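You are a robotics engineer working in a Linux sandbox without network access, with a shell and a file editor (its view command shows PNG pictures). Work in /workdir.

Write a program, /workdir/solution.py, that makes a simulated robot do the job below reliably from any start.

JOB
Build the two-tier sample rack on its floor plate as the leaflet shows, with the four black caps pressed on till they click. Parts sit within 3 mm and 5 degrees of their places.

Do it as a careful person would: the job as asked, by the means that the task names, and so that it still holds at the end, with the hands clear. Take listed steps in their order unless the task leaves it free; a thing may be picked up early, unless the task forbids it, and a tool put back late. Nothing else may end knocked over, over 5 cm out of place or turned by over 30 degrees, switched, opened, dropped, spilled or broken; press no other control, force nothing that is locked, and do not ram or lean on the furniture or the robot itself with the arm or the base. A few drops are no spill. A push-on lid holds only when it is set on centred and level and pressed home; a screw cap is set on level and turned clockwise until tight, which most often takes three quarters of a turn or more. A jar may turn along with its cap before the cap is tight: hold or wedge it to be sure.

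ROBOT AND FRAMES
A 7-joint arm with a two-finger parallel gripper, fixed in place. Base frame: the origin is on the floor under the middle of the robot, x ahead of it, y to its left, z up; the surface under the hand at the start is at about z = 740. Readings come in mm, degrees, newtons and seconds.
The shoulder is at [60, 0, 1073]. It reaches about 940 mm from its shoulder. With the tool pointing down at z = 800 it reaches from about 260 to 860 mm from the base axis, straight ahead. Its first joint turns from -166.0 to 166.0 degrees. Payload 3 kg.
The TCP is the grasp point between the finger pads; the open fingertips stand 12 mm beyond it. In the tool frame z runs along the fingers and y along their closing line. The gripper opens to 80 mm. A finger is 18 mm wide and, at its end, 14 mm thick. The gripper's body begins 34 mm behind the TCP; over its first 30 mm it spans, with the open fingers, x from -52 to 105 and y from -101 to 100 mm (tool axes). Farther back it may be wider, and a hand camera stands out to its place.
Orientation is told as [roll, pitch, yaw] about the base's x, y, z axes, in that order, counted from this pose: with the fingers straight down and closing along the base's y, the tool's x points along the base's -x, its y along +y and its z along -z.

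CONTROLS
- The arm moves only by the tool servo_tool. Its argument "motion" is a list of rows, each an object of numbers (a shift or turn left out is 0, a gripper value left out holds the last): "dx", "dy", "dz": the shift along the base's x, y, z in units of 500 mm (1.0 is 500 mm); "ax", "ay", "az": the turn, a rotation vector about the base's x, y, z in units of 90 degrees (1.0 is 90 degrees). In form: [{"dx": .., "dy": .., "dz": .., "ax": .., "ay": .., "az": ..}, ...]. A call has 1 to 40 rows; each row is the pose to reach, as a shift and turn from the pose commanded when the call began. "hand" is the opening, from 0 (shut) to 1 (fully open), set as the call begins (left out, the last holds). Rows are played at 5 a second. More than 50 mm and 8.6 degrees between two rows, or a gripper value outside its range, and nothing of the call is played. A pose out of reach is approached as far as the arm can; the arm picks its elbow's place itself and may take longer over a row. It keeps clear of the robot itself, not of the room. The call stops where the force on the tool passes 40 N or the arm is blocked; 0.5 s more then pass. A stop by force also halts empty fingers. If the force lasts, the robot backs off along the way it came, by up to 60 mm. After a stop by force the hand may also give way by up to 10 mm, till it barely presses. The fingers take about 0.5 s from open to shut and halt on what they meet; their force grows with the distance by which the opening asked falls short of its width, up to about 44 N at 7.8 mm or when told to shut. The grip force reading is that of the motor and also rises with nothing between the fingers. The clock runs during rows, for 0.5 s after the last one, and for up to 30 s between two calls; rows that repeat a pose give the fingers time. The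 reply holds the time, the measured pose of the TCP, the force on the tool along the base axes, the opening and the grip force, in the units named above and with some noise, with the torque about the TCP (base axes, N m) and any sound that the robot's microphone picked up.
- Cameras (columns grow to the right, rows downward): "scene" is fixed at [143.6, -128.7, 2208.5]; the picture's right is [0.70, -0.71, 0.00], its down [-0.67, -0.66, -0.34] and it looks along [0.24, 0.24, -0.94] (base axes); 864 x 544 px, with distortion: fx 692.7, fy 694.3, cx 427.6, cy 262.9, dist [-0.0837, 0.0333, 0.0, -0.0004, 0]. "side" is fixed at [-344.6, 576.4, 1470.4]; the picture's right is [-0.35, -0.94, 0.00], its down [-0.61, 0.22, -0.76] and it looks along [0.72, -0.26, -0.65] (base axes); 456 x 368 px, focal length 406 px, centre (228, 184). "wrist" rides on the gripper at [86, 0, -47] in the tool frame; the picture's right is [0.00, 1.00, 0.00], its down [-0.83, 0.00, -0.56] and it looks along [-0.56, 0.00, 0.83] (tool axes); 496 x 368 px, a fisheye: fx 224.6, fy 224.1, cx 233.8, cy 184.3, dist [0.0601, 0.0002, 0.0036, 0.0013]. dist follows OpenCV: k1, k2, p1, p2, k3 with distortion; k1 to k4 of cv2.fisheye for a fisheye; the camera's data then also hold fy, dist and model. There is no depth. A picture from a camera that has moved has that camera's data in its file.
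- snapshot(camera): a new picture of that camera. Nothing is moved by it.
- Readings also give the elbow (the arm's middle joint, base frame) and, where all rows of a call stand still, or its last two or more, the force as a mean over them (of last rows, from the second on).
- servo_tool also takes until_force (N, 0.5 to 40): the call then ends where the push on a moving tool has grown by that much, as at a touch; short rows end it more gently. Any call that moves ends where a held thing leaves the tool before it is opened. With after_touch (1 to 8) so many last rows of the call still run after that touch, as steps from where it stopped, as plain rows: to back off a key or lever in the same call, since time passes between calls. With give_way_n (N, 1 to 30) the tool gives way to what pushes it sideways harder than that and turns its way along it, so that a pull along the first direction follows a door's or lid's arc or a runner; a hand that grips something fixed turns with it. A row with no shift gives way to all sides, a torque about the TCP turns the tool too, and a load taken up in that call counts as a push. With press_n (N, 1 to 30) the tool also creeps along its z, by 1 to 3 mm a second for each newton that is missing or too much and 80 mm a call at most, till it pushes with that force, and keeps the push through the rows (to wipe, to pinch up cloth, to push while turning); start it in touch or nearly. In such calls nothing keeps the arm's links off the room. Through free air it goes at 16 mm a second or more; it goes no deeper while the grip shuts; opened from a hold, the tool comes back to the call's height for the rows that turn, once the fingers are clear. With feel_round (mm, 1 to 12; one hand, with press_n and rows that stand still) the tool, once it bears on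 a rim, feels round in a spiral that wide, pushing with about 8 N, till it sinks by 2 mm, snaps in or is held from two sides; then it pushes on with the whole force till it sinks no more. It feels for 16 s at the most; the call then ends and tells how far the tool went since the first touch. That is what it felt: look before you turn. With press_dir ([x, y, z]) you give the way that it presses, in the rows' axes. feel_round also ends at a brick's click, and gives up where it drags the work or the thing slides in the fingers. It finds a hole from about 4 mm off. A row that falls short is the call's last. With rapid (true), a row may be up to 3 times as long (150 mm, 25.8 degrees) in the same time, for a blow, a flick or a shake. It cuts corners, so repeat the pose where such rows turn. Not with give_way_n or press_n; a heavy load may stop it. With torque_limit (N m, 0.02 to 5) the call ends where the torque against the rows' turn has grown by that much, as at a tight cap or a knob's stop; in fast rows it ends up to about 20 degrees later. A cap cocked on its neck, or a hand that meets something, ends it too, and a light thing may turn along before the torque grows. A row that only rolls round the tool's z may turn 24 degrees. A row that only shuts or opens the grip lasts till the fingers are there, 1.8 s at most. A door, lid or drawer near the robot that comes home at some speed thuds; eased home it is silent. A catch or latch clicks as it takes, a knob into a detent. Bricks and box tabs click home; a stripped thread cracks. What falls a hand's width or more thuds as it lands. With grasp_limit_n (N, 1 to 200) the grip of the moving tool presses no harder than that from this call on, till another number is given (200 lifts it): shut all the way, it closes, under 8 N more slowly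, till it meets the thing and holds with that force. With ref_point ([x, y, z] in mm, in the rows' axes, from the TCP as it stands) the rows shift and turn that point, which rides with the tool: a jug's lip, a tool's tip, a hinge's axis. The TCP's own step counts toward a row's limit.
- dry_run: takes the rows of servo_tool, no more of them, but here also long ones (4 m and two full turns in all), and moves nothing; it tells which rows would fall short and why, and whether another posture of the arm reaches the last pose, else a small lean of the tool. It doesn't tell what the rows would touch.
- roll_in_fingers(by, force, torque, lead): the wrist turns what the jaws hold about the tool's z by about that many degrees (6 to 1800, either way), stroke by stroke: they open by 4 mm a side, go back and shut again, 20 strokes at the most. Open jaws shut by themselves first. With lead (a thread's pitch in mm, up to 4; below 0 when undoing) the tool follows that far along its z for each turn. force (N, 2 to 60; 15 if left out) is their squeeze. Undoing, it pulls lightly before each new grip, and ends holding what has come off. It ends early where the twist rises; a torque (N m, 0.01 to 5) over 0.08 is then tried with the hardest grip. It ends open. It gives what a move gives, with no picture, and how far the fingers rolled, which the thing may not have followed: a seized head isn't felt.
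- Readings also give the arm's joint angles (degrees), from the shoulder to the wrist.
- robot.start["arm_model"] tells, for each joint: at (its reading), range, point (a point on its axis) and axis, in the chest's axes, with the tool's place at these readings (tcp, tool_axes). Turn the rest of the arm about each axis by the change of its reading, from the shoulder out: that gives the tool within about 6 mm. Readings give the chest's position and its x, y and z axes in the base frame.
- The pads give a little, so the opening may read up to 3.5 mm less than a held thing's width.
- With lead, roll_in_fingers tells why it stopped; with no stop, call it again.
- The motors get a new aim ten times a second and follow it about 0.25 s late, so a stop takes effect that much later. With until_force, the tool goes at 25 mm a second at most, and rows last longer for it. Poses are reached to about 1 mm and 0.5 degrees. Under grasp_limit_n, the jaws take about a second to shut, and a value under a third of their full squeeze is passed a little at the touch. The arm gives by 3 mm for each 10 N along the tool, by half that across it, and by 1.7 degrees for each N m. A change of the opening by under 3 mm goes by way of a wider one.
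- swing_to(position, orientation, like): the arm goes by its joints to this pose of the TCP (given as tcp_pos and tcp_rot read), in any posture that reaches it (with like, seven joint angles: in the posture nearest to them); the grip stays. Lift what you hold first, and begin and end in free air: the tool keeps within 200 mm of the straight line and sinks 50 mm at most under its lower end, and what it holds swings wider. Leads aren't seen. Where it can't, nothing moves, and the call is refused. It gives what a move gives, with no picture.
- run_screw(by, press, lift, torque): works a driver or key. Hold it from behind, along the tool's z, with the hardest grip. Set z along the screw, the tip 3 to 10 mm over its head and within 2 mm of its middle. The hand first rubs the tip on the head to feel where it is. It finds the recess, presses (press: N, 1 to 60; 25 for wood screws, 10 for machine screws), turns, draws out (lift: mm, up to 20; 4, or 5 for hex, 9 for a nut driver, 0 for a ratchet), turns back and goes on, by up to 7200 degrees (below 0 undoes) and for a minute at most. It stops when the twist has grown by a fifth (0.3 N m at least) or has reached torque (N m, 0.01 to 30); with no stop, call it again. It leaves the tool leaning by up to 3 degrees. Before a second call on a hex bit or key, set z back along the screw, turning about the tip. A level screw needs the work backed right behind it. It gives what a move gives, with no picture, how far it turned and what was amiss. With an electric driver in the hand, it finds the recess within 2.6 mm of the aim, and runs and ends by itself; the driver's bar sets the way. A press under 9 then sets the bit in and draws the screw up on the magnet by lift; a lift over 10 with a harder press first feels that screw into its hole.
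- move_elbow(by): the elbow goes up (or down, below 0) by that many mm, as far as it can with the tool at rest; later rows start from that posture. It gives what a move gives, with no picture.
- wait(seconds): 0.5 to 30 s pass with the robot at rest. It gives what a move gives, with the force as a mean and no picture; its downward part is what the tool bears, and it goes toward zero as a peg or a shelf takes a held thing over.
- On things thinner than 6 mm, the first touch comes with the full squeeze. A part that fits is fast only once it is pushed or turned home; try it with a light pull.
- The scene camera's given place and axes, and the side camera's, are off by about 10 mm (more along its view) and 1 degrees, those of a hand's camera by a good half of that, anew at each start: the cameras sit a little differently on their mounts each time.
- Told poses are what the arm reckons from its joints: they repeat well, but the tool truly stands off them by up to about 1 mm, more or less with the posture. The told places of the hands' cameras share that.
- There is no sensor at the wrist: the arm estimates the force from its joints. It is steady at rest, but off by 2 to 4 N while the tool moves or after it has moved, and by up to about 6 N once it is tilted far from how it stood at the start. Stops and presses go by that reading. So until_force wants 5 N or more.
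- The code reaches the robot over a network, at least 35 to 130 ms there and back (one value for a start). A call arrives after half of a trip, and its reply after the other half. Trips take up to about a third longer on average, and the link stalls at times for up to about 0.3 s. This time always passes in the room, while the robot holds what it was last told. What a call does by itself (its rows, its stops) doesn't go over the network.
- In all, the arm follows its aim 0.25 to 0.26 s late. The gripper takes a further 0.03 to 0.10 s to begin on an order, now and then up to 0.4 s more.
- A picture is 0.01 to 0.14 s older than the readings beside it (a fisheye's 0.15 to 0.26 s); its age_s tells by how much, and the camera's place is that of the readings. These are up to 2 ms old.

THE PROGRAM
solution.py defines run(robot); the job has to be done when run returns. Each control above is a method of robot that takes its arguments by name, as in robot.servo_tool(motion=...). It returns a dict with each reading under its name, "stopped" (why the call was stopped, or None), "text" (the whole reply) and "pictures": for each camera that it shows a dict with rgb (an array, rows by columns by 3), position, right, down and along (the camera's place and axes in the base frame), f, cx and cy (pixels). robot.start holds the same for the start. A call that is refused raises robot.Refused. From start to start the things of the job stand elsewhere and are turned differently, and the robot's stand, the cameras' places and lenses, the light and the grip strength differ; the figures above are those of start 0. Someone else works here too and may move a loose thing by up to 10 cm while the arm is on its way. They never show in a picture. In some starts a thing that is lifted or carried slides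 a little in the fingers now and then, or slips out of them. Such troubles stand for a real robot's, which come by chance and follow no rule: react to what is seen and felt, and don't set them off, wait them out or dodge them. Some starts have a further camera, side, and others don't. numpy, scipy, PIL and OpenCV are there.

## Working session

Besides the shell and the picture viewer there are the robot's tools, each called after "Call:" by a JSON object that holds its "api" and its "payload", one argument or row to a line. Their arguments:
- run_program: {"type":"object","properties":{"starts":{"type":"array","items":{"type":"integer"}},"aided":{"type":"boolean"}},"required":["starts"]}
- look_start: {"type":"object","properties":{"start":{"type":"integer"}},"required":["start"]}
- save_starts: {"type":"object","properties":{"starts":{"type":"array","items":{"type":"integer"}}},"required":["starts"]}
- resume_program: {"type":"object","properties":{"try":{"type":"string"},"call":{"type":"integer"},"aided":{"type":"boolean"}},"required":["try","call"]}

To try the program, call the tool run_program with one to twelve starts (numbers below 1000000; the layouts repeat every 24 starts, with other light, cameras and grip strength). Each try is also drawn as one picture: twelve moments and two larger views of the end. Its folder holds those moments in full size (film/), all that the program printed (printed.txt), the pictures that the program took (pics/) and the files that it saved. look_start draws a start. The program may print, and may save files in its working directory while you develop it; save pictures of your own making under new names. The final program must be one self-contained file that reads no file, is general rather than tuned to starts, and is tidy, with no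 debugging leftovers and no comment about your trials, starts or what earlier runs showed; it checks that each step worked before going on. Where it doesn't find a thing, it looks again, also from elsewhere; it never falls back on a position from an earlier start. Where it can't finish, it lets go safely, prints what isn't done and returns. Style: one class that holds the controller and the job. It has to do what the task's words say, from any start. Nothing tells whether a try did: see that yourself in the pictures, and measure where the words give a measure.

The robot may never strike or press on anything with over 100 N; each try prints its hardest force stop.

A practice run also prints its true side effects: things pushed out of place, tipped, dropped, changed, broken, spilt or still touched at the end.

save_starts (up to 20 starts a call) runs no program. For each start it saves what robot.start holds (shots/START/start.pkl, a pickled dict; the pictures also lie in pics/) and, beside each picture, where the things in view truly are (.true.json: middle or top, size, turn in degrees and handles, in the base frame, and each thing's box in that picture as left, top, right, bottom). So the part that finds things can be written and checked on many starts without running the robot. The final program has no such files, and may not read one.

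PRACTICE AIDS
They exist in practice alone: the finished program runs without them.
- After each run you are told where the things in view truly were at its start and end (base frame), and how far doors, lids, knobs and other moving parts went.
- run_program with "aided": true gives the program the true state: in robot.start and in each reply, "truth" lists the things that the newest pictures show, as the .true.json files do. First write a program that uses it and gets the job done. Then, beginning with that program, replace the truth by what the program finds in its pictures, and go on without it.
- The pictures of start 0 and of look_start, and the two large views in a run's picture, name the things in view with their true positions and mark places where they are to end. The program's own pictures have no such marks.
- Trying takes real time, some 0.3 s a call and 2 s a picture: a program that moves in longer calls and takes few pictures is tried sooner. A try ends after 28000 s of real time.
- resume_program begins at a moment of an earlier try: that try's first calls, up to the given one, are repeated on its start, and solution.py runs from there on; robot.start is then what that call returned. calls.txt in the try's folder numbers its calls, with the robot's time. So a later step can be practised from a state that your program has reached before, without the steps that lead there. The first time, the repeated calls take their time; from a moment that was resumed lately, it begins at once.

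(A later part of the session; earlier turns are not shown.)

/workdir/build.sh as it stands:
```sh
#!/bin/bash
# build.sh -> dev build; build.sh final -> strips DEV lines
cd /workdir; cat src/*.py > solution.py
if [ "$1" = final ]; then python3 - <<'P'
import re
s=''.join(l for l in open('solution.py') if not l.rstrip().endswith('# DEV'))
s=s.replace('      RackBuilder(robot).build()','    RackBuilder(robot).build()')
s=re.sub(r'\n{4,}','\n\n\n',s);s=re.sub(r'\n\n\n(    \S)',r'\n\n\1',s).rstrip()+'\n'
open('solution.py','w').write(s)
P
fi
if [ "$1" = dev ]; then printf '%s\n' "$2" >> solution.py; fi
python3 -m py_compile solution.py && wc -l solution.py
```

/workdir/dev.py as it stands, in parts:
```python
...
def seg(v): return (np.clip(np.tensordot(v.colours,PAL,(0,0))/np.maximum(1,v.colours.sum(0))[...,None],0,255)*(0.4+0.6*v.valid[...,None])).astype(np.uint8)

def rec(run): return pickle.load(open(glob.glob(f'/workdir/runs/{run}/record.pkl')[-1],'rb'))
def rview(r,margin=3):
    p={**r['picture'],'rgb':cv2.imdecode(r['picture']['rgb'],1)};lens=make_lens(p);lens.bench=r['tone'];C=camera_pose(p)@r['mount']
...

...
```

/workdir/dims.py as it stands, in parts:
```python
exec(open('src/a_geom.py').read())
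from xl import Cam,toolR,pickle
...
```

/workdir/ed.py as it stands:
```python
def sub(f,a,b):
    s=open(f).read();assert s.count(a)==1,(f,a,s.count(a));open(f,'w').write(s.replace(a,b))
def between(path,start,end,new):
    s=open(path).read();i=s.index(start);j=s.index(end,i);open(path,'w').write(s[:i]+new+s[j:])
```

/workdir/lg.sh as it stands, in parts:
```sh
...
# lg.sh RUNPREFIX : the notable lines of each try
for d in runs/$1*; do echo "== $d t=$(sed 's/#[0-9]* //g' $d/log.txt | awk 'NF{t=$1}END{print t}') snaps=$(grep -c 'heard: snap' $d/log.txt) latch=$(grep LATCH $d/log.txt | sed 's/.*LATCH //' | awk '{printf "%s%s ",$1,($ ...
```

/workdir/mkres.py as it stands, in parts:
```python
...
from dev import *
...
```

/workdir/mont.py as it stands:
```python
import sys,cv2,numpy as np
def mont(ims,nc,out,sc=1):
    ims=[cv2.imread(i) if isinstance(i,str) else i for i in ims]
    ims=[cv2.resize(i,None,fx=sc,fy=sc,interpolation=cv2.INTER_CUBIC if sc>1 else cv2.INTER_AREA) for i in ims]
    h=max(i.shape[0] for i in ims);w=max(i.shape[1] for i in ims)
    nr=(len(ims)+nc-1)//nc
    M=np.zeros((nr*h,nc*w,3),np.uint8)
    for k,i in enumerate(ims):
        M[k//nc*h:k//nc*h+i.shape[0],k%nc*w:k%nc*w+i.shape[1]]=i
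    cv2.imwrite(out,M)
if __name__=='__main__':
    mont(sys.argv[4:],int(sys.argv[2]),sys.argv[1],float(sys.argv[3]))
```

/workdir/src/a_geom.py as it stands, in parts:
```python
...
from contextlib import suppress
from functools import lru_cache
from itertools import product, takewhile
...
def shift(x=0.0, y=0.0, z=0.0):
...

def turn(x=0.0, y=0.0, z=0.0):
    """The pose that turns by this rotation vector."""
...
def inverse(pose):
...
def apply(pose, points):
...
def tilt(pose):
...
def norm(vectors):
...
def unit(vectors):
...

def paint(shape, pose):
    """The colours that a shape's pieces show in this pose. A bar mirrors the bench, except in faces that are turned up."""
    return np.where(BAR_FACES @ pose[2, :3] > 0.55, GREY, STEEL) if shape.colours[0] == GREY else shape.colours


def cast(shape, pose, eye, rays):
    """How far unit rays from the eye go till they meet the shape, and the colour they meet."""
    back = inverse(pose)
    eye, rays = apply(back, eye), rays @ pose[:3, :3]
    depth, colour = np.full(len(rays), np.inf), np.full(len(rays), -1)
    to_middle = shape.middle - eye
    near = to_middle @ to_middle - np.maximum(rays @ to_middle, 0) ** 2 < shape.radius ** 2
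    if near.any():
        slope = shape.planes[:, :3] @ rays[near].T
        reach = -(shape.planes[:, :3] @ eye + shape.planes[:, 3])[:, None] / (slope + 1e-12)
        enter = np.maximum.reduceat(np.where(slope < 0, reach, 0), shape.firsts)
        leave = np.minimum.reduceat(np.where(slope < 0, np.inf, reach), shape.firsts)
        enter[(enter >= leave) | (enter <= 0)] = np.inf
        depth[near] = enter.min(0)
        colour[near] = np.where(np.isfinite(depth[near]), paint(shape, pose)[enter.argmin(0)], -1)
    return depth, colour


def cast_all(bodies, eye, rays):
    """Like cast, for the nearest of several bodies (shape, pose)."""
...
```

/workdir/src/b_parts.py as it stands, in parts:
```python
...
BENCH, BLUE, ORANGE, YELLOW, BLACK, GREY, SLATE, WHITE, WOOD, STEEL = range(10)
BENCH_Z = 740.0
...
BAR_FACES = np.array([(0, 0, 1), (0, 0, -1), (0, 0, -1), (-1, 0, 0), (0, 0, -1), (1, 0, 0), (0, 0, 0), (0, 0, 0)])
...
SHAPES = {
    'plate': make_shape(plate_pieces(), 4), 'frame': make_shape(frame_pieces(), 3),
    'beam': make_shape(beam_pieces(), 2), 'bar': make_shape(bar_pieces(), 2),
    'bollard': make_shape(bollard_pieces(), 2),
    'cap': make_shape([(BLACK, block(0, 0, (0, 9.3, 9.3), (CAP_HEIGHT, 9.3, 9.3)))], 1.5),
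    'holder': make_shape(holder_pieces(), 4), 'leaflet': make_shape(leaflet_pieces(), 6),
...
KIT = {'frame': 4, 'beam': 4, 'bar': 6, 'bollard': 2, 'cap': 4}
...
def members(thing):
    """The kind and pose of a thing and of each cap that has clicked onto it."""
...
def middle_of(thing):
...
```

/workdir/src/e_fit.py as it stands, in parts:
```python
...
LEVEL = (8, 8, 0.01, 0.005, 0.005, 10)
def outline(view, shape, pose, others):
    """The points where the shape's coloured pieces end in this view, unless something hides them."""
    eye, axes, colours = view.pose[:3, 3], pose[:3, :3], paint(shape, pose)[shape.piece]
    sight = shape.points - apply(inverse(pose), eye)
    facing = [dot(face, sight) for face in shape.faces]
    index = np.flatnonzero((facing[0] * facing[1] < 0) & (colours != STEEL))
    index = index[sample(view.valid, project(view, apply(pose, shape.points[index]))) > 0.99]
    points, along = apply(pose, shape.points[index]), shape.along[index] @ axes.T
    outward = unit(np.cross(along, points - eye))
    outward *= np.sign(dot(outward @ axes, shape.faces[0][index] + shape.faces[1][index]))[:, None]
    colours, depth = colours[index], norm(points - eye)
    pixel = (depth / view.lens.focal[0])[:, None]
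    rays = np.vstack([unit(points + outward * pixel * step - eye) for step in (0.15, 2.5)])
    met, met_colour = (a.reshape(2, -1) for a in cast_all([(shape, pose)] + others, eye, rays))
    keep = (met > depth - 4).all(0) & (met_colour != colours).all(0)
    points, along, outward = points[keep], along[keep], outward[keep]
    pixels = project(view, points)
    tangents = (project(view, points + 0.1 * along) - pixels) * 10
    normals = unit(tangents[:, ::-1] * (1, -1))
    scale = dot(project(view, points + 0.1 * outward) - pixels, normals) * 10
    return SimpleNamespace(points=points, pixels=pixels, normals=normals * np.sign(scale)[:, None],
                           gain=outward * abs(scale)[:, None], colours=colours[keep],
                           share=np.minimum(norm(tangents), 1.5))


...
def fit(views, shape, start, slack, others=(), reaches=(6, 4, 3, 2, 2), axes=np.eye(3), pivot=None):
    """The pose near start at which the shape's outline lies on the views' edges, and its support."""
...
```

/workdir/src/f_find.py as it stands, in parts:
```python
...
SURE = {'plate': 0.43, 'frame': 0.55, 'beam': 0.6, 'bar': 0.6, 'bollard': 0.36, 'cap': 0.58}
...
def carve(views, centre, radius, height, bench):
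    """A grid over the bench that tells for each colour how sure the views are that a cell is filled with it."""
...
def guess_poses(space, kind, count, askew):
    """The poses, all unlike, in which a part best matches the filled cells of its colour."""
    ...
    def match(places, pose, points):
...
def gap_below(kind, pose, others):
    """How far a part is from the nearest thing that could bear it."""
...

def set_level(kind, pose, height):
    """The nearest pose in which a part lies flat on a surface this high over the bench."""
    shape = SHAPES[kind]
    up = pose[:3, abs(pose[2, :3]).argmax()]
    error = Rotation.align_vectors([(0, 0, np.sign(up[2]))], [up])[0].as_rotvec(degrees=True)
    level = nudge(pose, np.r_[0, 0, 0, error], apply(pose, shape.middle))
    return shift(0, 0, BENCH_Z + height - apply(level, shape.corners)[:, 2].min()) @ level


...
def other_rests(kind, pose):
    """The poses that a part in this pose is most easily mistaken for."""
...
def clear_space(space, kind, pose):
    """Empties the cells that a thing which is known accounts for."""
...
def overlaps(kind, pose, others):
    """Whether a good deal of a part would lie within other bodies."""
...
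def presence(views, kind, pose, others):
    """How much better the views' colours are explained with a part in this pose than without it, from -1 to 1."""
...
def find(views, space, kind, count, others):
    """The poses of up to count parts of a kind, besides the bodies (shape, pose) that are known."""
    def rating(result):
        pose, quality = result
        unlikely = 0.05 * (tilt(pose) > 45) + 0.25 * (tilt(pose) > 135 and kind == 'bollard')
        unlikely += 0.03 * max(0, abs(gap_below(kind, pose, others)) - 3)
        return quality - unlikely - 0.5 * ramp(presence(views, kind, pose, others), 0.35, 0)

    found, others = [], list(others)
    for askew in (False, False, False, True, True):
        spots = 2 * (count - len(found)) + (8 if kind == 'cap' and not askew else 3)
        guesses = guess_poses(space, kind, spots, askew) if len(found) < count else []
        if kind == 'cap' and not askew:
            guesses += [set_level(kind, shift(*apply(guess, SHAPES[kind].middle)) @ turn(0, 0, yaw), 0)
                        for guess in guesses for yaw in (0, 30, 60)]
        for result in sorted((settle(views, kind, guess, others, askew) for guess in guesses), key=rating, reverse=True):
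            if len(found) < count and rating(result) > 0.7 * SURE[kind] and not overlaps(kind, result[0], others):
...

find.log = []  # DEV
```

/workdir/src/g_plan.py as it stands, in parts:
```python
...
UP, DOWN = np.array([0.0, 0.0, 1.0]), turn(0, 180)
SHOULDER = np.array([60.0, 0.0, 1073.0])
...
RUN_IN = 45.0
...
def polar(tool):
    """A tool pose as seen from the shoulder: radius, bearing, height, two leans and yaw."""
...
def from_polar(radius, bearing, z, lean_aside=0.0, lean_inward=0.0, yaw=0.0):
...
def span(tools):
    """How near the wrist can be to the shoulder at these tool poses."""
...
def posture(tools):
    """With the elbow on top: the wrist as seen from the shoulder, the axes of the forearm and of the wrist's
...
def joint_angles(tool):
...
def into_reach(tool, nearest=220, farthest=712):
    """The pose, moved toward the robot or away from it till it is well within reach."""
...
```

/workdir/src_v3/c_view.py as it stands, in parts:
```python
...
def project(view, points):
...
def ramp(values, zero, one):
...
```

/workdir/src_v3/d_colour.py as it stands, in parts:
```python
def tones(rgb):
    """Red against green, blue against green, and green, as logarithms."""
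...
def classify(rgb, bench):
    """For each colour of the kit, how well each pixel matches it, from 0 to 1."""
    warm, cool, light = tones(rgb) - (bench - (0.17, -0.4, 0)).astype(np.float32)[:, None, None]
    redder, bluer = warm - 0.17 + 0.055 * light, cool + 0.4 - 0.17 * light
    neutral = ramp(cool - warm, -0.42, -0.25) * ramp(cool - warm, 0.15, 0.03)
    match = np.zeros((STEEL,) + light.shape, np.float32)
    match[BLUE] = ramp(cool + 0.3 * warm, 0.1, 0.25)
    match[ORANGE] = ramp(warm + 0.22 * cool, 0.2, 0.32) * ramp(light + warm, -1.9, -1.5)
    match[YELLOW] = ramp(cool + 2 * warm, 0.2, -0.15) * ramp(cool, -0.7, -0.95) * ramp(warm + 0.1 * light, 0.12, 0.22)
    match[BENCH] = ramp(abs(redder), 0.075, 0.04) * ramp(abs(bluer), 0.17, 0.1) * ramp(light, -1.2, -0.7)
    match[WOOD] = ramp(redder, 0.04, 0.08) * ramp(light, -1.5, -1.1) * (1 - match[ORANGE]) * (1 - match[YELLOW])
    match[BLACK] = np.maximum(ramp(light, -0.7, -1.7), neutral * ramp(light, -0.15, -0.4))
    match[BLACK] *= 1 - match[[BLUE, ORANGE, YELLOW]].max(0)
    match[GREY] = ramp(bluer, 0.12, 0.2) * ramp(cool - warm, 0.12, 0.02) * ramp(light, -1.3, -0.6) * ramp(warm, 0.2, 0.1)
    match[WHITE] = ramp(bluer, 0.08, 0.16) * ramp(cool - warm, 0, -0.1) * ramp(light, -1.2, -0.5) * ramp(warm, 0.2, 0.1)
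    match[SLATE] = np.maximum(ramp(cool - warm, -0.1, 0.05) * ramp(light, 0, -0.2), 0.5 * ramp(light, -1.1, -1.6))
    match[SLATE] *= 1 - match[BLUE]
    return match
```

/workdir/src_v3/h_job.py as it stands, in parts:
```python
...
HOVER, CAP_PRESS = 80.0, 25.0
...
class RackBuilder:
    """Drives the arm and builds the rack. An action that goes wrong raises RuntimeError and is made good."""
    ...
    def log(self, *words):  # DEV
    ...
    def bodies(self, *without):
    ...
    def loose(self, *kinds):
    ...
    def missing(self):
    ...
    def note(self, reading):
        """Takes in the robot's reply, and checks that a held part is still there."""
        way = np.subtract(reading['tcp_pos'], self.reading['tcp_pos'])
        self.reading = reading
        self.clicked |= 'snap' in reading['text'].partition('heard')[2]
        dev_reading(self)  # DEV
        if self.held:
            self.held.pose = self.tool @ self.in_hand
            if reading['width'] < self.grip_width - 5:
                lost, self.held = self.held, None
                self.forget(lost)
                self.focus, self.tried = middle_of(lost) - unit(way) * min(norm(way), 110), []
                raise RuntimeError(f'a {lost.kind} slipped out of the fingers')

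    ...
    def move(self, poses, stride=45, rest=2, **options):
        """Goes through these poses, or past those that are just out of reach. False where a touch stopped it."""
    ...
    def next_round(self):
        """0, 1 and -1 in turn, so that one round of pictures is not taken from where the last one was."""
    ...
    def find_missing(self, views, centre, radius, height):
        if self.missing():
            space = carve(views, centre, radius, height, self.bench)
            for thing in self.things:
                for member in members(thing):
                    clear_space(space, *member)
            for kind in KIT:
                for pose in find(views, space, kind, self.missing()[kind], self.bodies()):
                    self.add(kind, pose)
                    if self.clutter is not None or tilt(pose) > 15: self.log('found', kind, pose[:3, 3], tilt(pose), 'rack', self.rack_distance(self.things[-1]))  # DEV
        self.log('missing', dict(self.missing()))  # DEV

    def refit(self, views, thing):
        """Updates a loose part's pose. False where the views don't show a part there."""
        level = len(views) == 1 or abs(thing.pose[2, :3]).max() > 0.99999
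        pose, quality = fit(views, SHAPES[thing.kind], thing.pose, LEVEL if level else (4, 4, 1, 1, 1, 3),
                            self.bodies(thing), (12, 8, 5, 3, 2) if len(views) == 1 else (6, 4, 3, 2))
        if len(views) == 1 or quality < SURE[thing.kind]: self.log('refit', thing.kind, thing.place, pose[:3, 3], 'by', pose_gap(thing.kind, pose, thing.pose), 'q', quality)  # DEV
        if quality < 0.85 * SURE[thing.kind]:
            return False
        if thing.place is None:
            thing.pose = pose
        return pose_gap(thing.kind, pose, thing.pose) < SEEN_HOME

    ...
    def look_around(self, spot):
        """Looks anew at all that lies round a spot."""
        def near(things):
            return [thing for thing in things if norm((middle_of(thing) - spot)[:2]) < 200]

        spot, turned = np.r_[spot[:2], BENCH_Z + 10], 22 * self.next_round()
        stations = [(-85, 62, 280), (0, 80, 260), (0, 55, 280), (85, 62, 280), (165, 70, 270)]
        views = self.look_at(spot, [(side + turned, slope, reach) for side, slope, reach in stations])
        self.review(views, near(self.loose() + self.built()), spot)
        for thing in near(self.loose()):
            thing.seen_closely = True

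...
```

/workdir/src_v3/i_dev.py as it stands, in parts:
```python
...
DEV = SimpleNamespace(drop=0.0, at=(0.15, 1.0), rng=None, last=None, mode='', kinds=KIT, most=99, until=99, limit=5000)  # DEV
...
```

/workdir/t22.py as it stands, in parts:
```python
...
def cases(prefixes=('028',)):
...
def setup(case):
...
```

View /workdir/v/a.png

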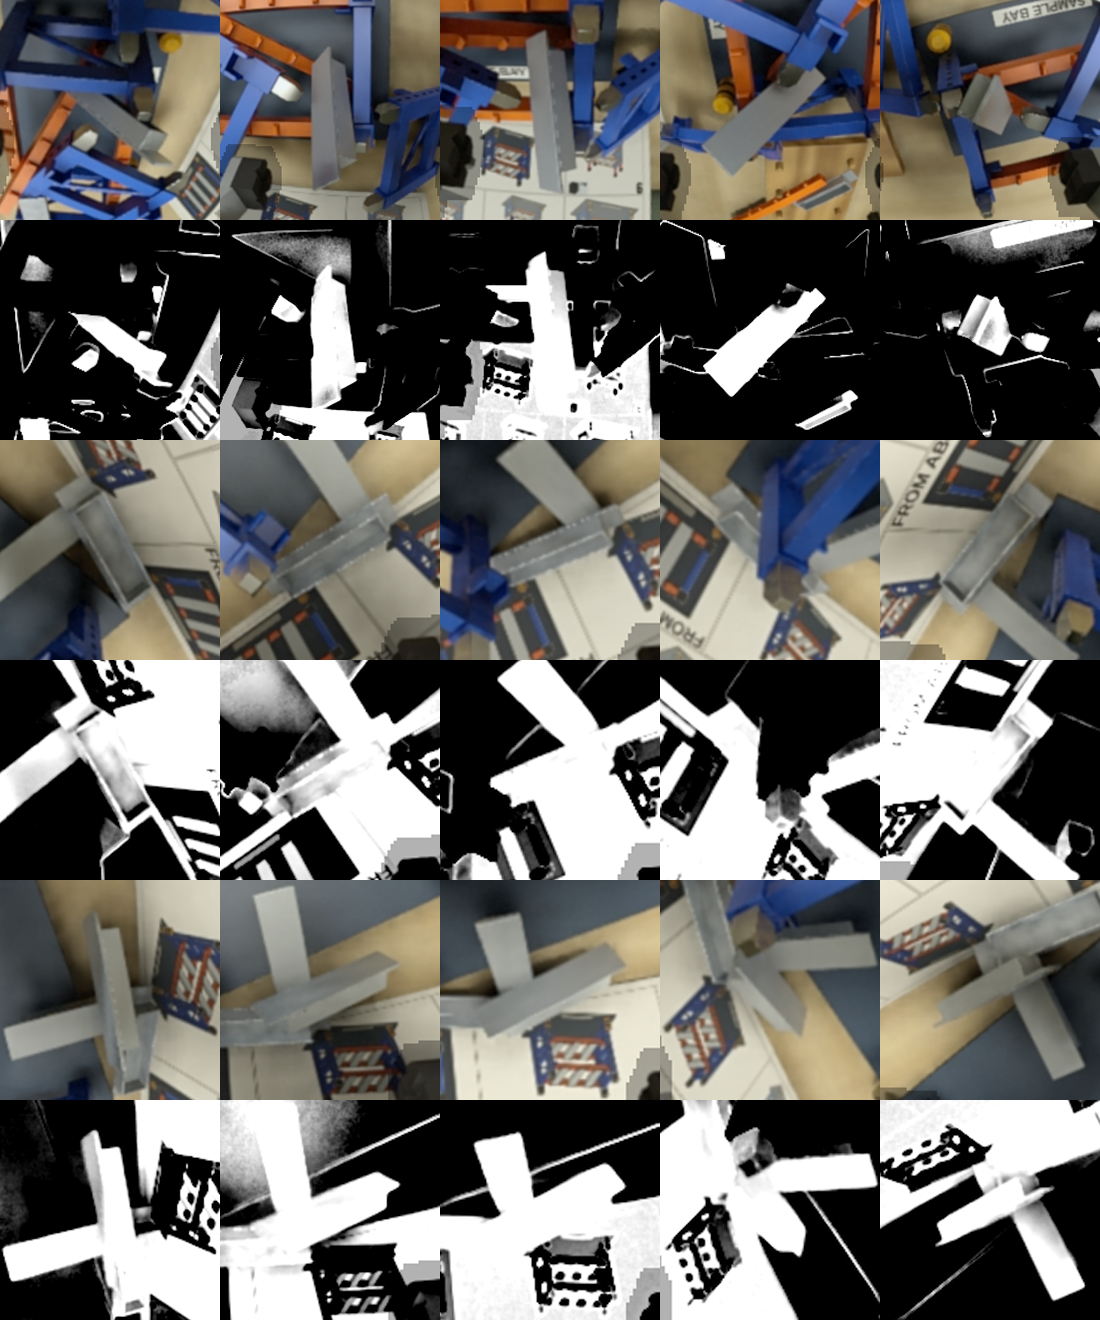

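```bash
cd /workdir && for d in runs/011* runs/016* runs/024* runs/027* runs/028*; do sed -E 's/(#[0-9]+ )+//' $d/log.txt | awk -v d=${d#runs/} '/ width /{tw=$1} /slipped out/{k=$4; ts=$1; s=1; printf "\n%s %s t=%s dt=%s", d,k,ts,ts-tw} s&&/found/{ $1="";printf " %s",$0; s=0}'; done | sed -E 's/([0-9]{2})\.[0-9]+/\1/g; s/, /,/g' | cut -c1-120
```

```text
011_start1 bollard t=94 dt=5  found bollard [85,627,750] 90
011_start1 cap t=988 dt=4  found cap [75,547,749] 90
011_start3 bar t=689 dt=4  found bar [547,-378,740] 0.0
011_start5 beam t=281 dt=4  found beam [302,327,746] 90
011_start7 frame t=191 dt=7  found frame [558,-101,759] 90
011_start7 bar t=401 dt=4  found bar [535,-338,756] 180
016_start2 bollard t=240 dt=4  found bollard [238,477,750] 90 rack 101
016_start4 beam t=703 dt=1  found beam [409,222,740] 0.0 rack 159
016_start5 frame t=970 dt=2  found frame [222,709,740] 0.0 rack 370
024_start12 frame t=215 dt=6  found frame [413,-638,748] 90 rack 369
024_start12 bar t=597 dt=1  found bar [401,-482,740] 0.0 rack 195
024_start12 bar t=1138 dt=4  found bar [443,-531,740] 0.0 rack 221
024_start12 bar t=2158 dt=5  found bar [641,-213,737] 0.39 rack 30
024_start2 bollard t=155 dt=5  found bollard [268,442,750] 90 rack 64
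024_start2 bar t=2109 dt=4  found bar [424,392,924] 0.65 rack 0.0
027_start12 beam t=718 dt=3  found beam [333,-22,740] 0.0 rack 195
027_start12 bar t=833 dt=4  found bar [600,29,771] 180 rack 131
027_start18 bollard t=149 dt=3  found bollard [258,288,740] 0.0 rack 227
027_start18 beam t=747 dt=4  found beam [529,29,740] 0.0 rack 176
027_start18 beam t=856 dt=4  found beam [654,-89,746] 90 rack 252
027_start18 bar t=1247 dt=4  found bar [717,-24,740] 0.0 rack 212
027_start20 bar t=472 dt=1  found bar [341,-676,740] 0.0 rack 506
027_start20 bar t=544 dt=4  found bar [596,-420,740] 0.0 rack 226
```

```bash
cd /workdir && python3 - <<'E'
from ed import *
between('src/a_geom.py','def paint(','def cast(','''def paint(shape, pose):
    """The colours that a shape's pieces show in this pose. The sides of a bar that lies level mirror the bench."""
    turned_up = BAR_FACES @ pose[2, :3] > 0.92
    if shape.colours[0] != GREY:
        return shape.colours
    return np.where(turned_up | ~turned_up.any(), GREY, STEEL)


''')
sub('src/e_fit.py','''    keep = (met > depth - 4).all(0) & (met_colour != colours).all(0)
''','''    alike = (met_colour == colours) | (met_colour == WHITE) & (colours == GREY)
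    keep = (met > depth - 4).all(0) & ~alike.any(0)
''')
f='src/f_find.py'
between(f,'    found, others = [], list(others)','find.log = []','''    def best_near(pose, askew):
        starts = [pose] + other_rests(kind, pose)
        result = max((settle(views, kind, start, others, askew) for start in starts), key=rating)
        return result if askew or rating(result) > 0.8 else max(result, best_near(result[0], True), key=rating)

    found, others = [], list(others)
    for askew, rounds in ((False, 3), (True, 2)):
        untried = deepcopy(space)
        for _ in takewhile(lambda _: len(found) < count, range(rounds)):
            guesses = guess_poses(untried, kind, 2 * (count - len(found)) + (8 if kind == 'cap' and not askew else 3), askew)
            if kind == 'cap' and not askew:
                guesses += [set_level(kind, shift(*apply(guess, SHAPES[kind].middle)) @ turn(0, 0, yaw), 0)
                            for guess in guesses for yaw in (0, 30, 60)]
            for result in sorted((settle(views, kind, guess, others, askew) for guess in guesses), key=rating, reverse=True):
                if len(found) < count and rating(result) > 0.7 * SURE[kind] and not overlaps(kind, result[0], others):
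                    result = best_near(result[0], askew)
                    find.log.append((kind, [round(float(rating(result)), 2)], result[0][:3, 3].round().tolist()))  # DEV
                    if rating(result) > SURE[kind] and not overlaps(kind, result[0], others):
                        found.append(result[0])
                        others.append((SHAPES[kind], result[0]))
                        clear_space(space, kind, result[0])
                        clear_space(untried, kind, result[0])
                elif rating(result) < 0.5 * SURE[kind]:
                    clear_space(untried, kind, result[0])
    return found


''')
sub('src/a_geom.py','from functools import','from copy import deepcopy\nfrom functools import')
sub('src/h_job.py','''            for kind in KIT:
                for pose in find(''','''            for kind in filter(self.missing().get, KIT):
                for pose in find(''')
E
export OMP_NUM_THREADS=1; (python3 t22.py 19 22 24 25 33 37 38 39 3 6 > v/e.txt 2>&1 & python3 t22.py 41 43 44 45 7 11 30 29 42 47 > v/o.txt 2>&1; wait); cat v/e.txt v/o.txt
```

```text
19 ok   16 beam 56 true ([173, -15, 61], 90) err 0.7 tilt 91 q 0.92 p 0.98 22s [0.87]
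22 ok   16 bar 80 true ([-64, 4, 26], 11) err 0.7 tilt 11 q 0.97 p 0.87 6s [0.97]
24 ok   16 bar 92 true ([-146, -103, 22], 19) err 0.6 tilt 18 q 0.95 p 0.86 5s [0.95]
25 MISS 17 bar 84 true ([75, 8, 199], 28) err -1.0 None 43s [0.45]
33 ok   19 beam 47 true ([33, 25, 77], 36) err 0.9 tilt 36 q 0.69 p 0.59 26s [0.69]
37 ok   19 frame 77 true ([157, -76, 46], 52) err 1.0 tilt 52 q 0.92 p 0.93 46s [0.87]
38 ok   19 bar 83 true ([-88, 40, 116], 11) err 0.8 tilt 10 q 0.88 p 0.87 31s [0.88]
39 ok   19 bar 89 true ([82, -22, 106], 62) err 0.5 tilt 62 q 0.75 p 0.71 27s [0.84, 0.7]
3 MISS 13 cap 73 true None err -1.0 None 44s []
6 MISS 13 cap 91 true None err -1.0 None 32s []
41 ok   21 bar 35 true ([48, 79, 19], 0) err 1.0 tilt 0 q 0.93 p 0.90 5s [0.97]
43 MISS 21 bar 53 true ([85, 113, 21], 158) err 279.8 tilt 180 q 0.65 p 0.37 12s [0.53, 0.48, 0.6, 0.56, 0.56, 0.6]
44 MISS 21 bar 59 true ([23, 110, 29], 72) err -1.0 None 32s [0.59]
45 ok   21 bar 65 true ([-37, 82, 31], 21) err 1.6 tilt 18 q 0.80 p 0.88 40s [0.8, 0.48]
7 MISS 13 cap 97 true None err -1.0 None 49s []
11 MISS 14 cap 62 true None err -1.0 None 42s []
30 MISS 17 cap 114 true None err -1.0 None 39s []
29 ?    17 cap 108 true None err -1.0 tilt 0 q 0.60 p 0.77 13s [0.64]
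42 ?    21 cap 41 true None err -1.0 tilt 0 q 0.73 p 0.75 10s [0.75]
47 ?    21 cap 77 true None err -1.0 tilt 0 q 0.65 p 0.85 9s [0.65]
```

```bash
cd /workdir && cat > t24.py <<'E'
from t22 import *
C=cases();rows=[]
for n in map(int,sys.argv[1:]):
    b,V,spot,t,R=setup(C[n]);ims=[]
    for v in V:
        im=(255*(v.raw[:,:,::-1]/255.)**.7).astype(np.uint8).copy()
        for c in b.loose('cap'): cv2.circle(im,tuple(project(v,middle_of(c)[None])[0].astype(int).tolist()),16,(0,255,0),1)
        ims.append(im)
    rows.append(np.hstack([ims[0],ims[1],ims[3]]))
cv2.imwrite('v/a.png',np.vstack(rows))
E
python3 t24.py 3 7 11 30
```

```text
(no output)
```

View /workdir/v/a.png

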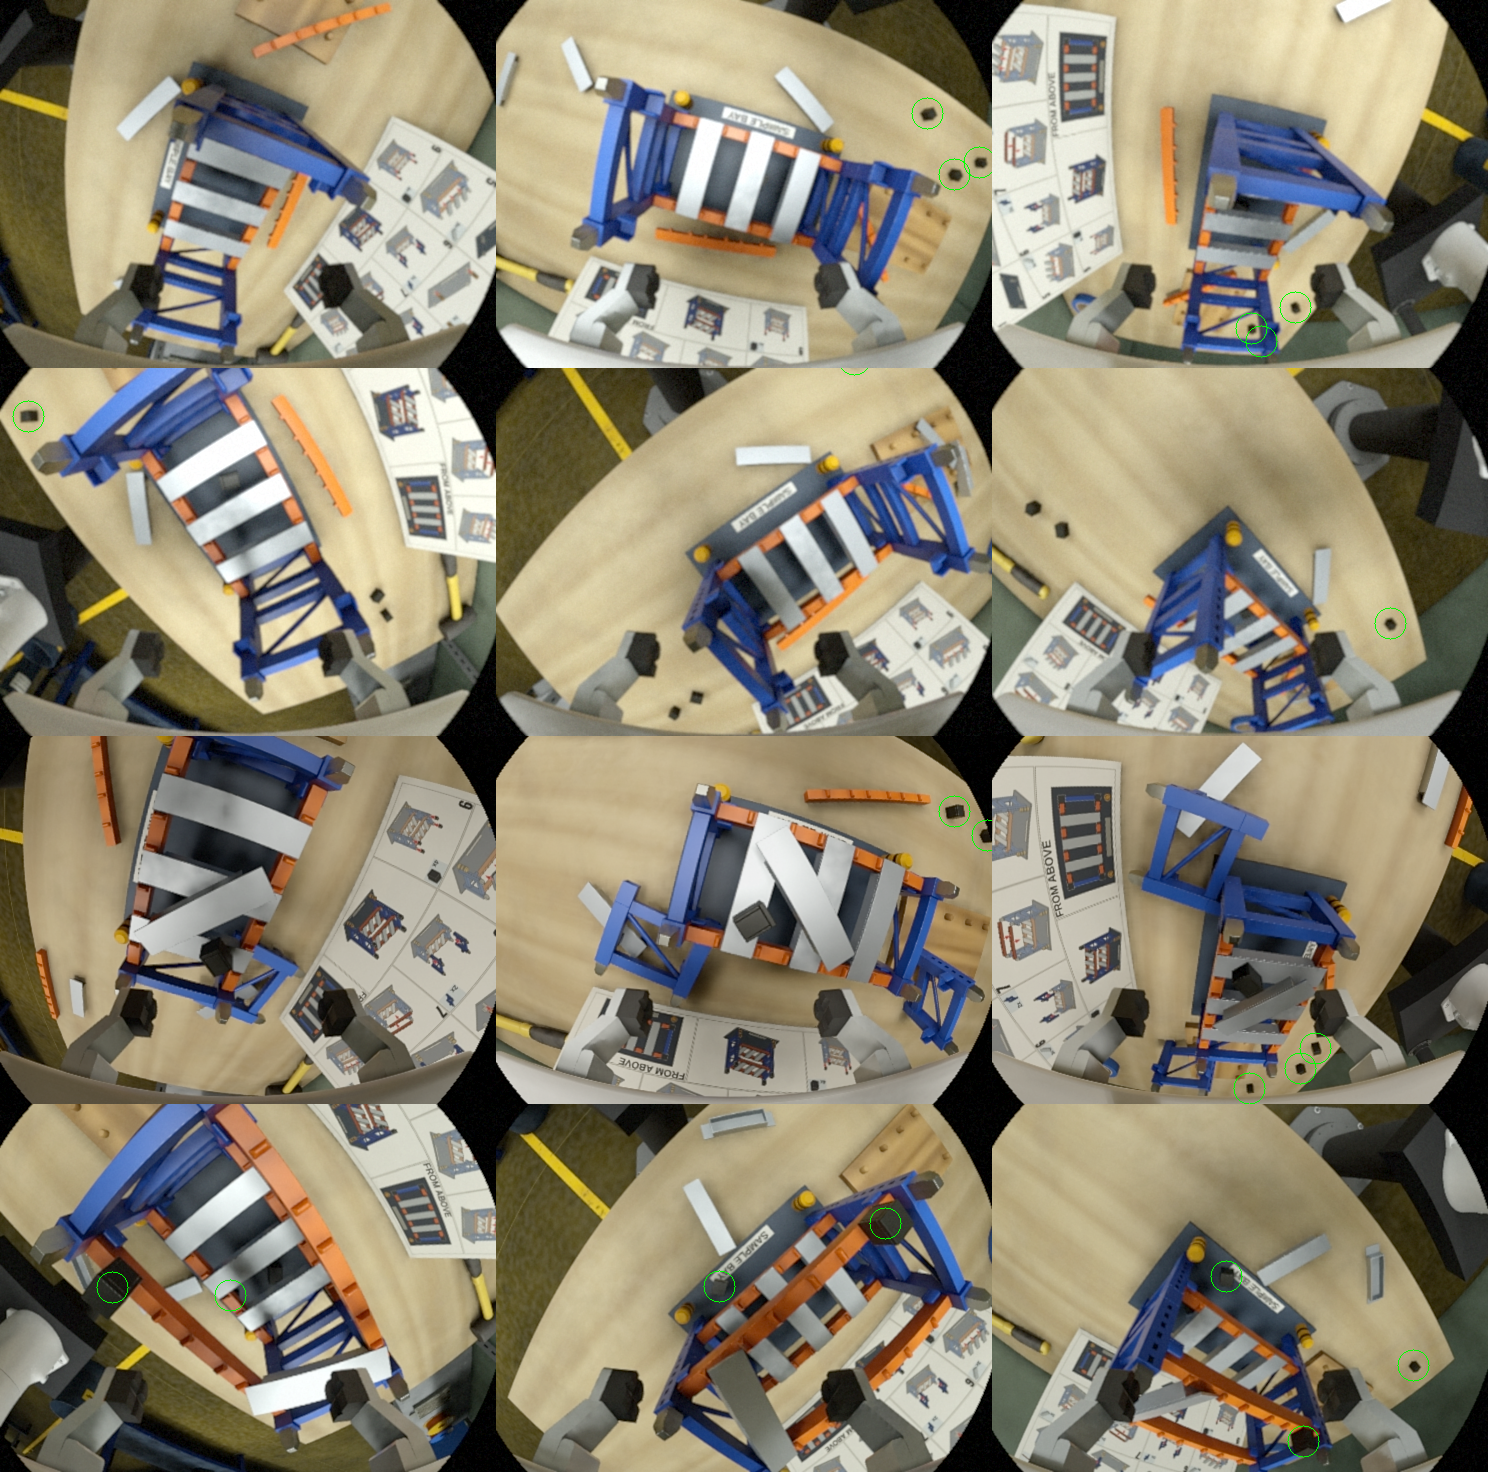

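```bash
cd /workdir && cat > t23.py <<'E'
from t22 import *
C=cases();ims=[]
for n in map(int,sys.argv[1:]):
    b,V,spot,t,R=setup(C[n]);kind=C[n][1];B=b.bodies()
    space=carve(V,spot,300,280,b.bench)
    for th in b.things:
        for m in members(th): clear_space(space,*m)
    G=guess_poses(space,kind,10,False)
    for k,g in enumerate(G):
        p,q=settle(V,kind,g,B,False)
        if tilt(g)<10: print(' ',k,apply(inverse(b.plate.pose)@g,SHAPES[kind].middle).round(),'q %.2f pres %.2f gap %.1f'%(q,presence(V,kind,p,B),gap_below(kind,p,B)))
    ims.append(np.hstack([seg(v) for v in V[:2]]+[seg(V[3])]))
cv2.imwrite('v/a.png',np.vstack(ims))
E
python3 t23.py 11 30
```

```text
  1 [-84. -34.  26.] q 0.08 pres -0.25 gap -0.0
  2 [ 53.  37. 114.] q 0.27 pres 0.80 gap -1.1
  5 [47. 58. 30.] q 0.09 pres -0.09 gap 9.8
  6 [89. 46. 26.] q 0.10 pres -0.15 gap -4.4
  9 [-23.   7. 106.] q 0.16 pres -0.12 gap 3.8
  11 [ -4. -37.  26.] q 0.01 pres -0.36 gap -0.0
  12 [-272.  123.  142.] q 0.18 pres 0.90 gap 5.2
  13 [56. 43. 70.] q 0.22 pres -0.10 gap -1.3
  15 [ 87. -45.  26.] q 0.11 pres 0.00 gap -1.2
  16 [-54.   1.  26.] q 0.13 pres 0.22 gap -0.0
  19 [91.  5. 26.] q 0.10 pres -0.10 gap -0.0
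  0 [ 83. -46.  26.] q 0.02 pres -0.09 gap -0.1
  1 [ 3. 47. 26.] q 0.18 pres -0.07 gap -0.1
  8 [57. 47. 26.] q 0.12 pres -0.15 gap -0.1
  9 [-102. -230.   30.] q 0.25 pres -0.47 gap -6.3
  11 [-52. -30.  26.] q 0.05 pres -0.34 gap -0.0
  12 [ -7. -81.  26.] q 0.28 pres -0.36 gap -0.1
  13 [ 11. -28.  26.] q 0.06 pres -0.19 gap -0.1
  16 [-89.  51.  30.] q 0.15 pres -0.17 gap -0.0
  18 [-58. -56. 238.] q 0.19 pres 0.42 gap 6.8
  19 [ 49. -13.  26.] q 0.10 pres 0.04 gap -0.1
```

View /workdir/v/a.png

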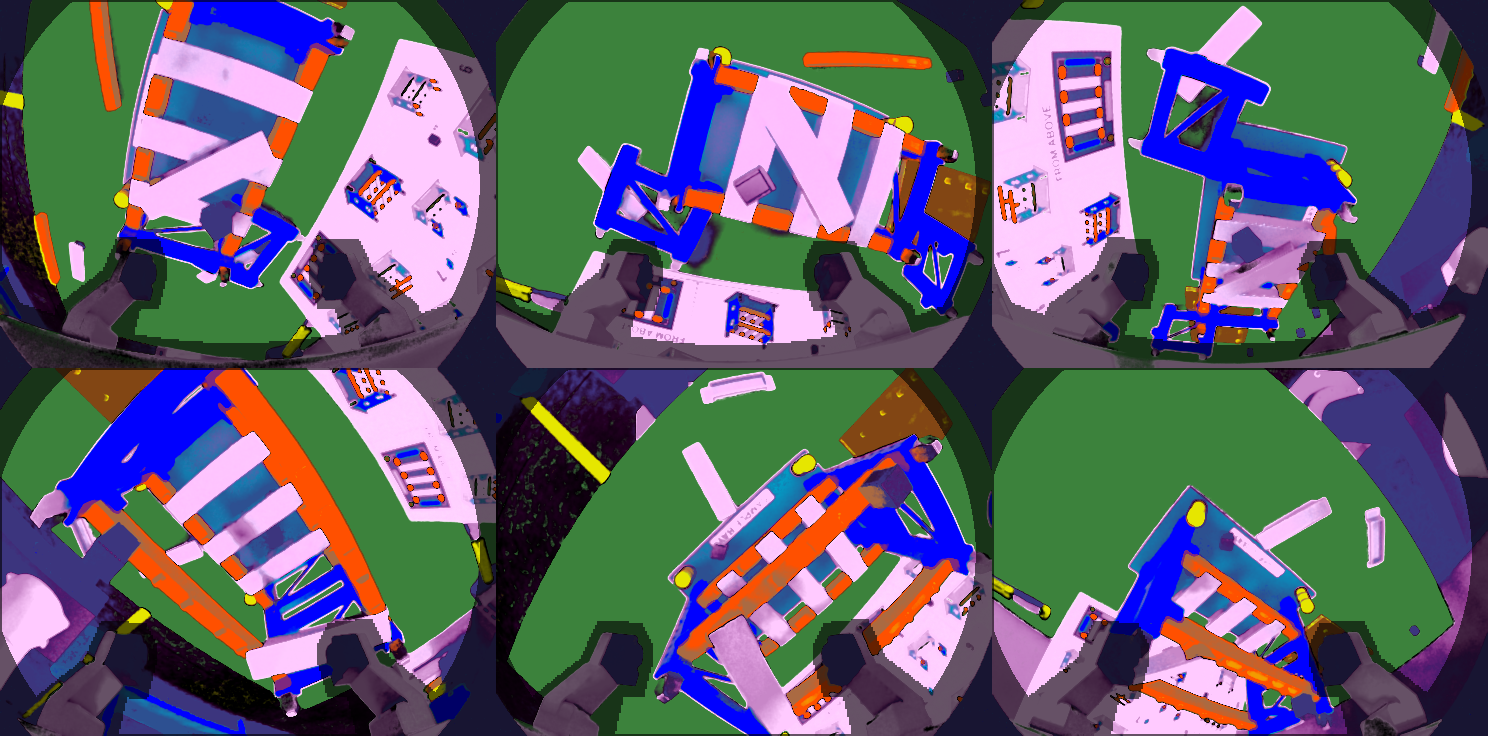

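```bash
cd /workdir && cat > t25.py <<'E'
from dev import *
import os
for d in sorted(glob.glob('runs/02[478]*')):
    run=os.path.basename(d);R=rec(run);B=[(SHAPES[k],p) for k,p,_ in R[17]['things']];out={BLACK:[],SLATE:[]}
    for i in list(range(10,16))+list(range(18,len(R),6))[:12]:
        r=R[i] if i>16 else {**R[i],'mount':R[17]['mount'],'tone':R[17]['tone'],'things':R[17]['things']}
        v=rview(r,6);B=[(SHAPES[k],p) for k,p,_ in r['things']]
        rays=v.lens.rays[::2,::2];c=cast_all(B,v.pose[:3,3],rays.reshape(-1,3)@v.pose[:3,:3].T)[1].reshape(rays.shape[:2])
        cb=cast_all([x for x in B if x[0] is SHAPES['bollard']],v.pose[:3,3],rays.reshape(-1,3)@v.pose[:3,:3].T)[1].reshape(rays.shape[:2])
        w,co,l=(tones(v.rgb)-(v.lens.bench-(0.17,-0.4,0))[:,None,None])[:,::2,::2]
        for k in out:
            m=ndimage.binary_erosion((c==k)&(cb<0)&(v.valid[::2,::2]>0),iterations=2);out[k].append(np.c_[(co-w)[m],l[m]])
    print(run,*[np.percentile(np.vstack(out[k])[:,j],(3,50,97)) for j in (0,1) for k in out])
E
python3 t25.py
```

```text
024_start10 [-0.76 -0.36 -0.15] [0.1  0.24 0.32] [-2.56 -2.04 -0.6 ] [-1.63 -0.82 -0.44]
024_start11 [-0.85 -0.46 -0.25] [0.01 0.15 0.27] [-2.6  -1.92 -1.27] [-1.86 -0.75 -0.31]
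024_start12 [-0.67 -0.29 -0.15] [0.1  0.24 0.33] [-2.46 -2.05 -0.3 ] [-1.78 -0.77 -0.34]
024_start2 [-0.83 -0.38 -0.14] [0.05 0.16 0.27] [-2.75 -2.09 -1.22] [-1.79 -0.72 -0.29]
024_start23 [-0.75 -0.35 -0.25] [0.08 0.23 0.31] [-2.57 -2.14 -1.27] [-1.69 -0.88 -0.48]
024_start9 [-0.88 -0.4  -0.15] [0.05 0.18 0.28] [-2.64 -1.96 -0.18] [-1.96 -0.77 -0.39]
027_start10 [-0.65 -0.4  -0.2 ] [0.1  0.23 0.34] [-2.3  -1.9  -1.23] [-1.69 -0.79 -0.44]
027_start12 [-0.71 -0.27 -0.15] [0.1  0.24 0.34] [-2.56 -1.79 -0.45] [-1.83 -0.89 -0.34]
027_start15 [-0.82 -0.34 -0.18] [0.08 0.21 0.31] [-2.57 -2.15 -0.63] [-1.71 -0.71 -0.33]
027_start18 [-0.8  -0.44 -0.23] [-0.    0.13  0.22] [-2.56 -1.65 -0.51] [-1.85 -0.7  -0.3 ]
027_start20 [-0.87 -0.42 -0.17] [0.05 0.18 0.31] [-2.62 -2.09 -1.08] [-1.89 -0.84 -0.38]
027_start23 [-0.72 -0.36 -0.17] [0.08 0.21 0.31] [-2.68 -2.15 -1.29] [-1.7  -0.9  -0.47]
028_start13 [-0.81 -0.5  -0.21] [0.06 0.18 0.31] [-2.36 -1.65 -0.92] [-1.74 -0.8  -0.33]
028_start14 [-0.68 -0.43 -0.25] [0.08 0.22 0.32] [-2.42 -2.01 -1.42] [-1.86 -0.85 -0.44]
028_start16 [-0.78 -0.39 -0.22] [0.06 0.2  0.31] [-2.49 -1.97 -1.36] [-1.71 -0.82 -0.45]
028_start17 [-0.76 -0.35 -0.17] [0.08 0.21 0.33] [-2.57 -1.74 -0.66] [-1.66 -0.79 -0.37]
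028_start19 [-0.74 -0.36 -0.2 ] [-0.18  0.22  1.06] [-2.46 -1.71 -0.87] [-1.82 -0.91 -0.37]
028_start21 [-0.81 -0.32 -0.09] [0.02 0.15 0.25] [-2.45 -1.58 -0.51] [-1.7  -0.74 -0.33]
```

```bash
cd /workdir && python3 - <<'E'
from ed import *
sub('src/d_colour.py','''    match[BLACK] *= 1 - match[[BLUE, ORANGE, YELLOW]].max(0)
''','''    match[BLACK] *= (1 - match[[BLUE, ORANGE, YELLOW]].max(0)) * ramp(cool - warm, 0.07, -0.05)
''')
f='src/f_find.py'
between(f,"            guesses = guess_poses(untried",'            for result in sorted((settle','''            guesses = guess_poses(untried, kind, 2 * (count - len(found)) + (8 if kind == 'cap' and not askew else 3), askew)
            if kind == 'cap' and not askew:
                middles = [apply(guess, SHAPES[kind].middle) for guess in guesses]
                guesses += [set_level(kind, shift(*middle) @ turn(0, 0, yaw), ground_below(middle, others))
                            for middle in middles for yaw in (0, 30, 60)]
''')
sub(f,'''def set_level(kind''','''def ground_below(point, bodies):
    """How high over the bench that surface is which lies under a point."""
    return max(0.0, point[2] - cast_all(bodies, point, -UP[None])[0][0] - BENCH_Z)


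def set_level(kind''')
f='src/h_job.py'
between(f,"        level = len(views) == 1","        if len(views) == 1 or quality",'''        def fit_from(x):
            return fit(views, SHAPES[thing.kind], thing.pose @ shift(x), LEVEL if level else (4, 4, 1, 1, 1, 3),
                       self.bodies(thing), (12, 8, 5, 3, 2) if len(views) == 1 else (6, 4, 3, 2))

        level = len(views) == 1 or abs(thing.pose[2, :3]).max() > 0.99999
        pose, quality = fit_from(0)
        if thing.kind == 'beam' and thing.place is None and quality < 0.9:
            pose, quality = max(map(fit_from, range(-90, 91, 10)), key=lambda result: result[1])
''')
sub(f,"        spot, turned = np.r_[spot[:2], BENCH_Z + 10], 22 * self.next_round()","        spot, turned = np.r_[spot[:2], np.clip(spot[2], BENCH_Z + 10, BENCH_Z + 140)], 22 * self.next_round()")
sub(f,"                self.focus, self.tried = middle_of(lost) - unit(way) * min(norm(way), 110), []\n","                self.focus, self.tried = (middle_of(lost) - unit(way) * min(norm(way), 110)) * (1, 1, 0), []\n")
E
sed -E 's/(#[0-9]+ )+//' runs/027_start10/log.txt | awk '$1>=768 && $1<=892' | grep "swung\|PICK" | cut -c1-200; grep -n "t\b.*78[0-4]" runs/027_start10/calls.txt | head; sed -n 330,345p runs/027_start10/calls.txt | cut -c1-150; python3 - <<'E'
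from dev import *
R=rec('027_start10')
for i in (75,81,87): T=R[i]['tool'];print(polar(T),span(T),joint_angles(T))
E
```

```text
 768 PICK beam tilt 0.0 [222.1, 10.8, 757.8, -14.4, 4.3, 73.4] grasp [21.6, 0.0, 17.8] open 30 cost 1.6
 795 swung 108.63 to 42.23 [0.3, -17.9, 25.2, 171.9, -10.4, 32.2, -51.3] in 4.0
 804 swung 86.75 to 1.51 [16.4, -22.8, 0.9, 164.5, 10.9, 38.0, 88.1] in 2.7
 809 swung 42.29 to 1.21 [5.1, -24.1, 0.2, 164.4, -0.1, 64.1, 0.0] in 1.4
 816 swung 63.13 to 3.33 [-10.2, -30.0, 0.9, 160.2, -7.2, 49.3, -95.0] in 1.4
 820 PICK beam tilt 0.0 [222.2, 10.8, 757.8, -14.4, 4.3, 73.4] grasp [-21.6, 0.0, 17.8] open 30 cost 2.3
 847 swung 110.66 to 42.75 [0.6, -18.3, 25.0, 172.4, -10.0, 32.2, -51.3] in 3.9
 854 swung 79.74 to -0.95 [17.3, -23.3, -0.5, 164.1, 8.9, 41.4, 67.8] in 1.8
 862 swung 86.06 to -4.62 [-7.3, -36.4, -1.3, 164.6, -0.6, 50.9, -35.4] in 2.4
 866 swung 44.38 to -0.11 [-7.3, -28.7, -0.1, 159.7, -7.4, 46.0, -114.7] in 1.3
 870 PICK beam tilt 0.0 [214.3, 0.9, 757.2, -29.8, 3.5, 83.3] grasp [-17.0, 0.0, 17.2] open 30 cost 3.11
 886 swung 7.07 to 17.65 [-7.0, -6.1, 29.5, 170.0, -40.4, 37.4, -25.0] in 2.1
330 747.8 s servo_tool
331 749.2 s servo_tool
332 750.6 s servo_tool
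333 755.8 s servo_tool
334 755.9 s snapshot
335 757.5 s servo_tool
336 758.9 s servo_tool
337 763.0 s servo_tool
338 764.4 s servo_tool
339 766.4 s servo_tool
340 768.0 s servo_tool
341 768.2 s snapshot
342 780.2 s servo_tool
343 782.6 s servo_tool
344 782.8 s snapshot
345 784.0 s servo_tool
[253.79  15.8  835.3  -14.01   5.35  68.71] 192.05753932011163 [ 20.99 -13.36   0.   177.03 -21.83  26.11 -44.75]
[252.59  15.76 835.3  -13.94   5.54  68.34] 191.4924446078887 [ 20.95 -13.52   0.   177.14 -21.69  26.27 -44.5 ]
[222.51  11.17 826.2  -28.68   8.81  73.1 ] 192.8086708912093 [ 23.21  -9.96   0.   174.99 -43.6   39.3  -21.05]
```

```bash
cd /workdir && python3 - <<'E'
from dev import *
R=rec('027_start10')
T=R[75]['tool']
for dz in (0,20,40,60): G=into_reach(shift(0,0,dz)@T);print(polar(G)[:3],span(G).round(),posture(G).bend.round())
for z in (820,840,860,880): G=into_reach(from_polar(220,0,z,0,0,80));print(polar(G)[:3],span(G).round(),posture(G).bend.round())
E
sed -n 340,345p runs/027_start10/calls.txt; ls runs/027_start10
```

```text
[285.79  15.8  835.3 ] 223.0 26.0
[285.79  15.8  855.3 ] 222.0 31.0
[285.79  15.8  875.3 ] 223.0 36.0
[281.79  15.8  895.3 ] 221.0 41.0
[304.   0. 820.] 220.0 10.0
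[308.   0. 840.] 221.0 16.0
[308.   0. 860.] 220.0 21.0
[308.   0. 880.] 221.0 26.0
340 768.0 s servo_tool
341 768.2 s snapshot
342 780.2 s servo_tool
343 782.6 s servo_tool
344 782.8 s snapshot
345 784.0 s servo_tool
calls.txt
film
film.png
log.txt
pics
printed.txt
record.pkl
solution.py
```

```bash
cd /workdir && cat > x16.py <<'E'
def build(self):
    home = self.tool; tool = from_polar(222.1, 10.8, 757.8, -14.4, 4.3, 73.4); over = into_reach(tool @ shift(0, 0, -HOVER), 190)
    def st(tag): self.log(tag, polar(self.tool)[:3], span(self.tool), self.reading['joint angles'], (self.reading['elbow'] - SHOULDER) @ unit(np.cross(UP, posture(self.tool).wrist)))
    for bias in (None, 1, 1.8, -1):
        if bias:
            goal = joint_angles(self.tool) + bias * np.array([-22, 0, 26, 0, 15, 0, -10]); start = self.reading
            for angles in np.linspace(start['joint angles'], goal, 4)[1:]:
                self.note(self.robot.swing_to(position=start['tcp_pos'], orientation=start['tcp_rot'], like=angles.tolist()))
        st('hover %s' % bias)
        try:
            self.move([over], 5, until_force=10); st('over')
            self.move([into_reach(tool @ shift(0, 0, -RUN_IN), 178, 717), tool @ shift(0, 0, -25)], 5, until_force=10); st('down')
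        except RuntimeError: st('FAIL')
        with suppress(RuntimeError): self.move([home], 10)
RackBuilder.build = build
E
./build.sh dev "$(python3 mkres.py 027_start10 75; cat x16.py)"
```

```text
2047 solution.py
```

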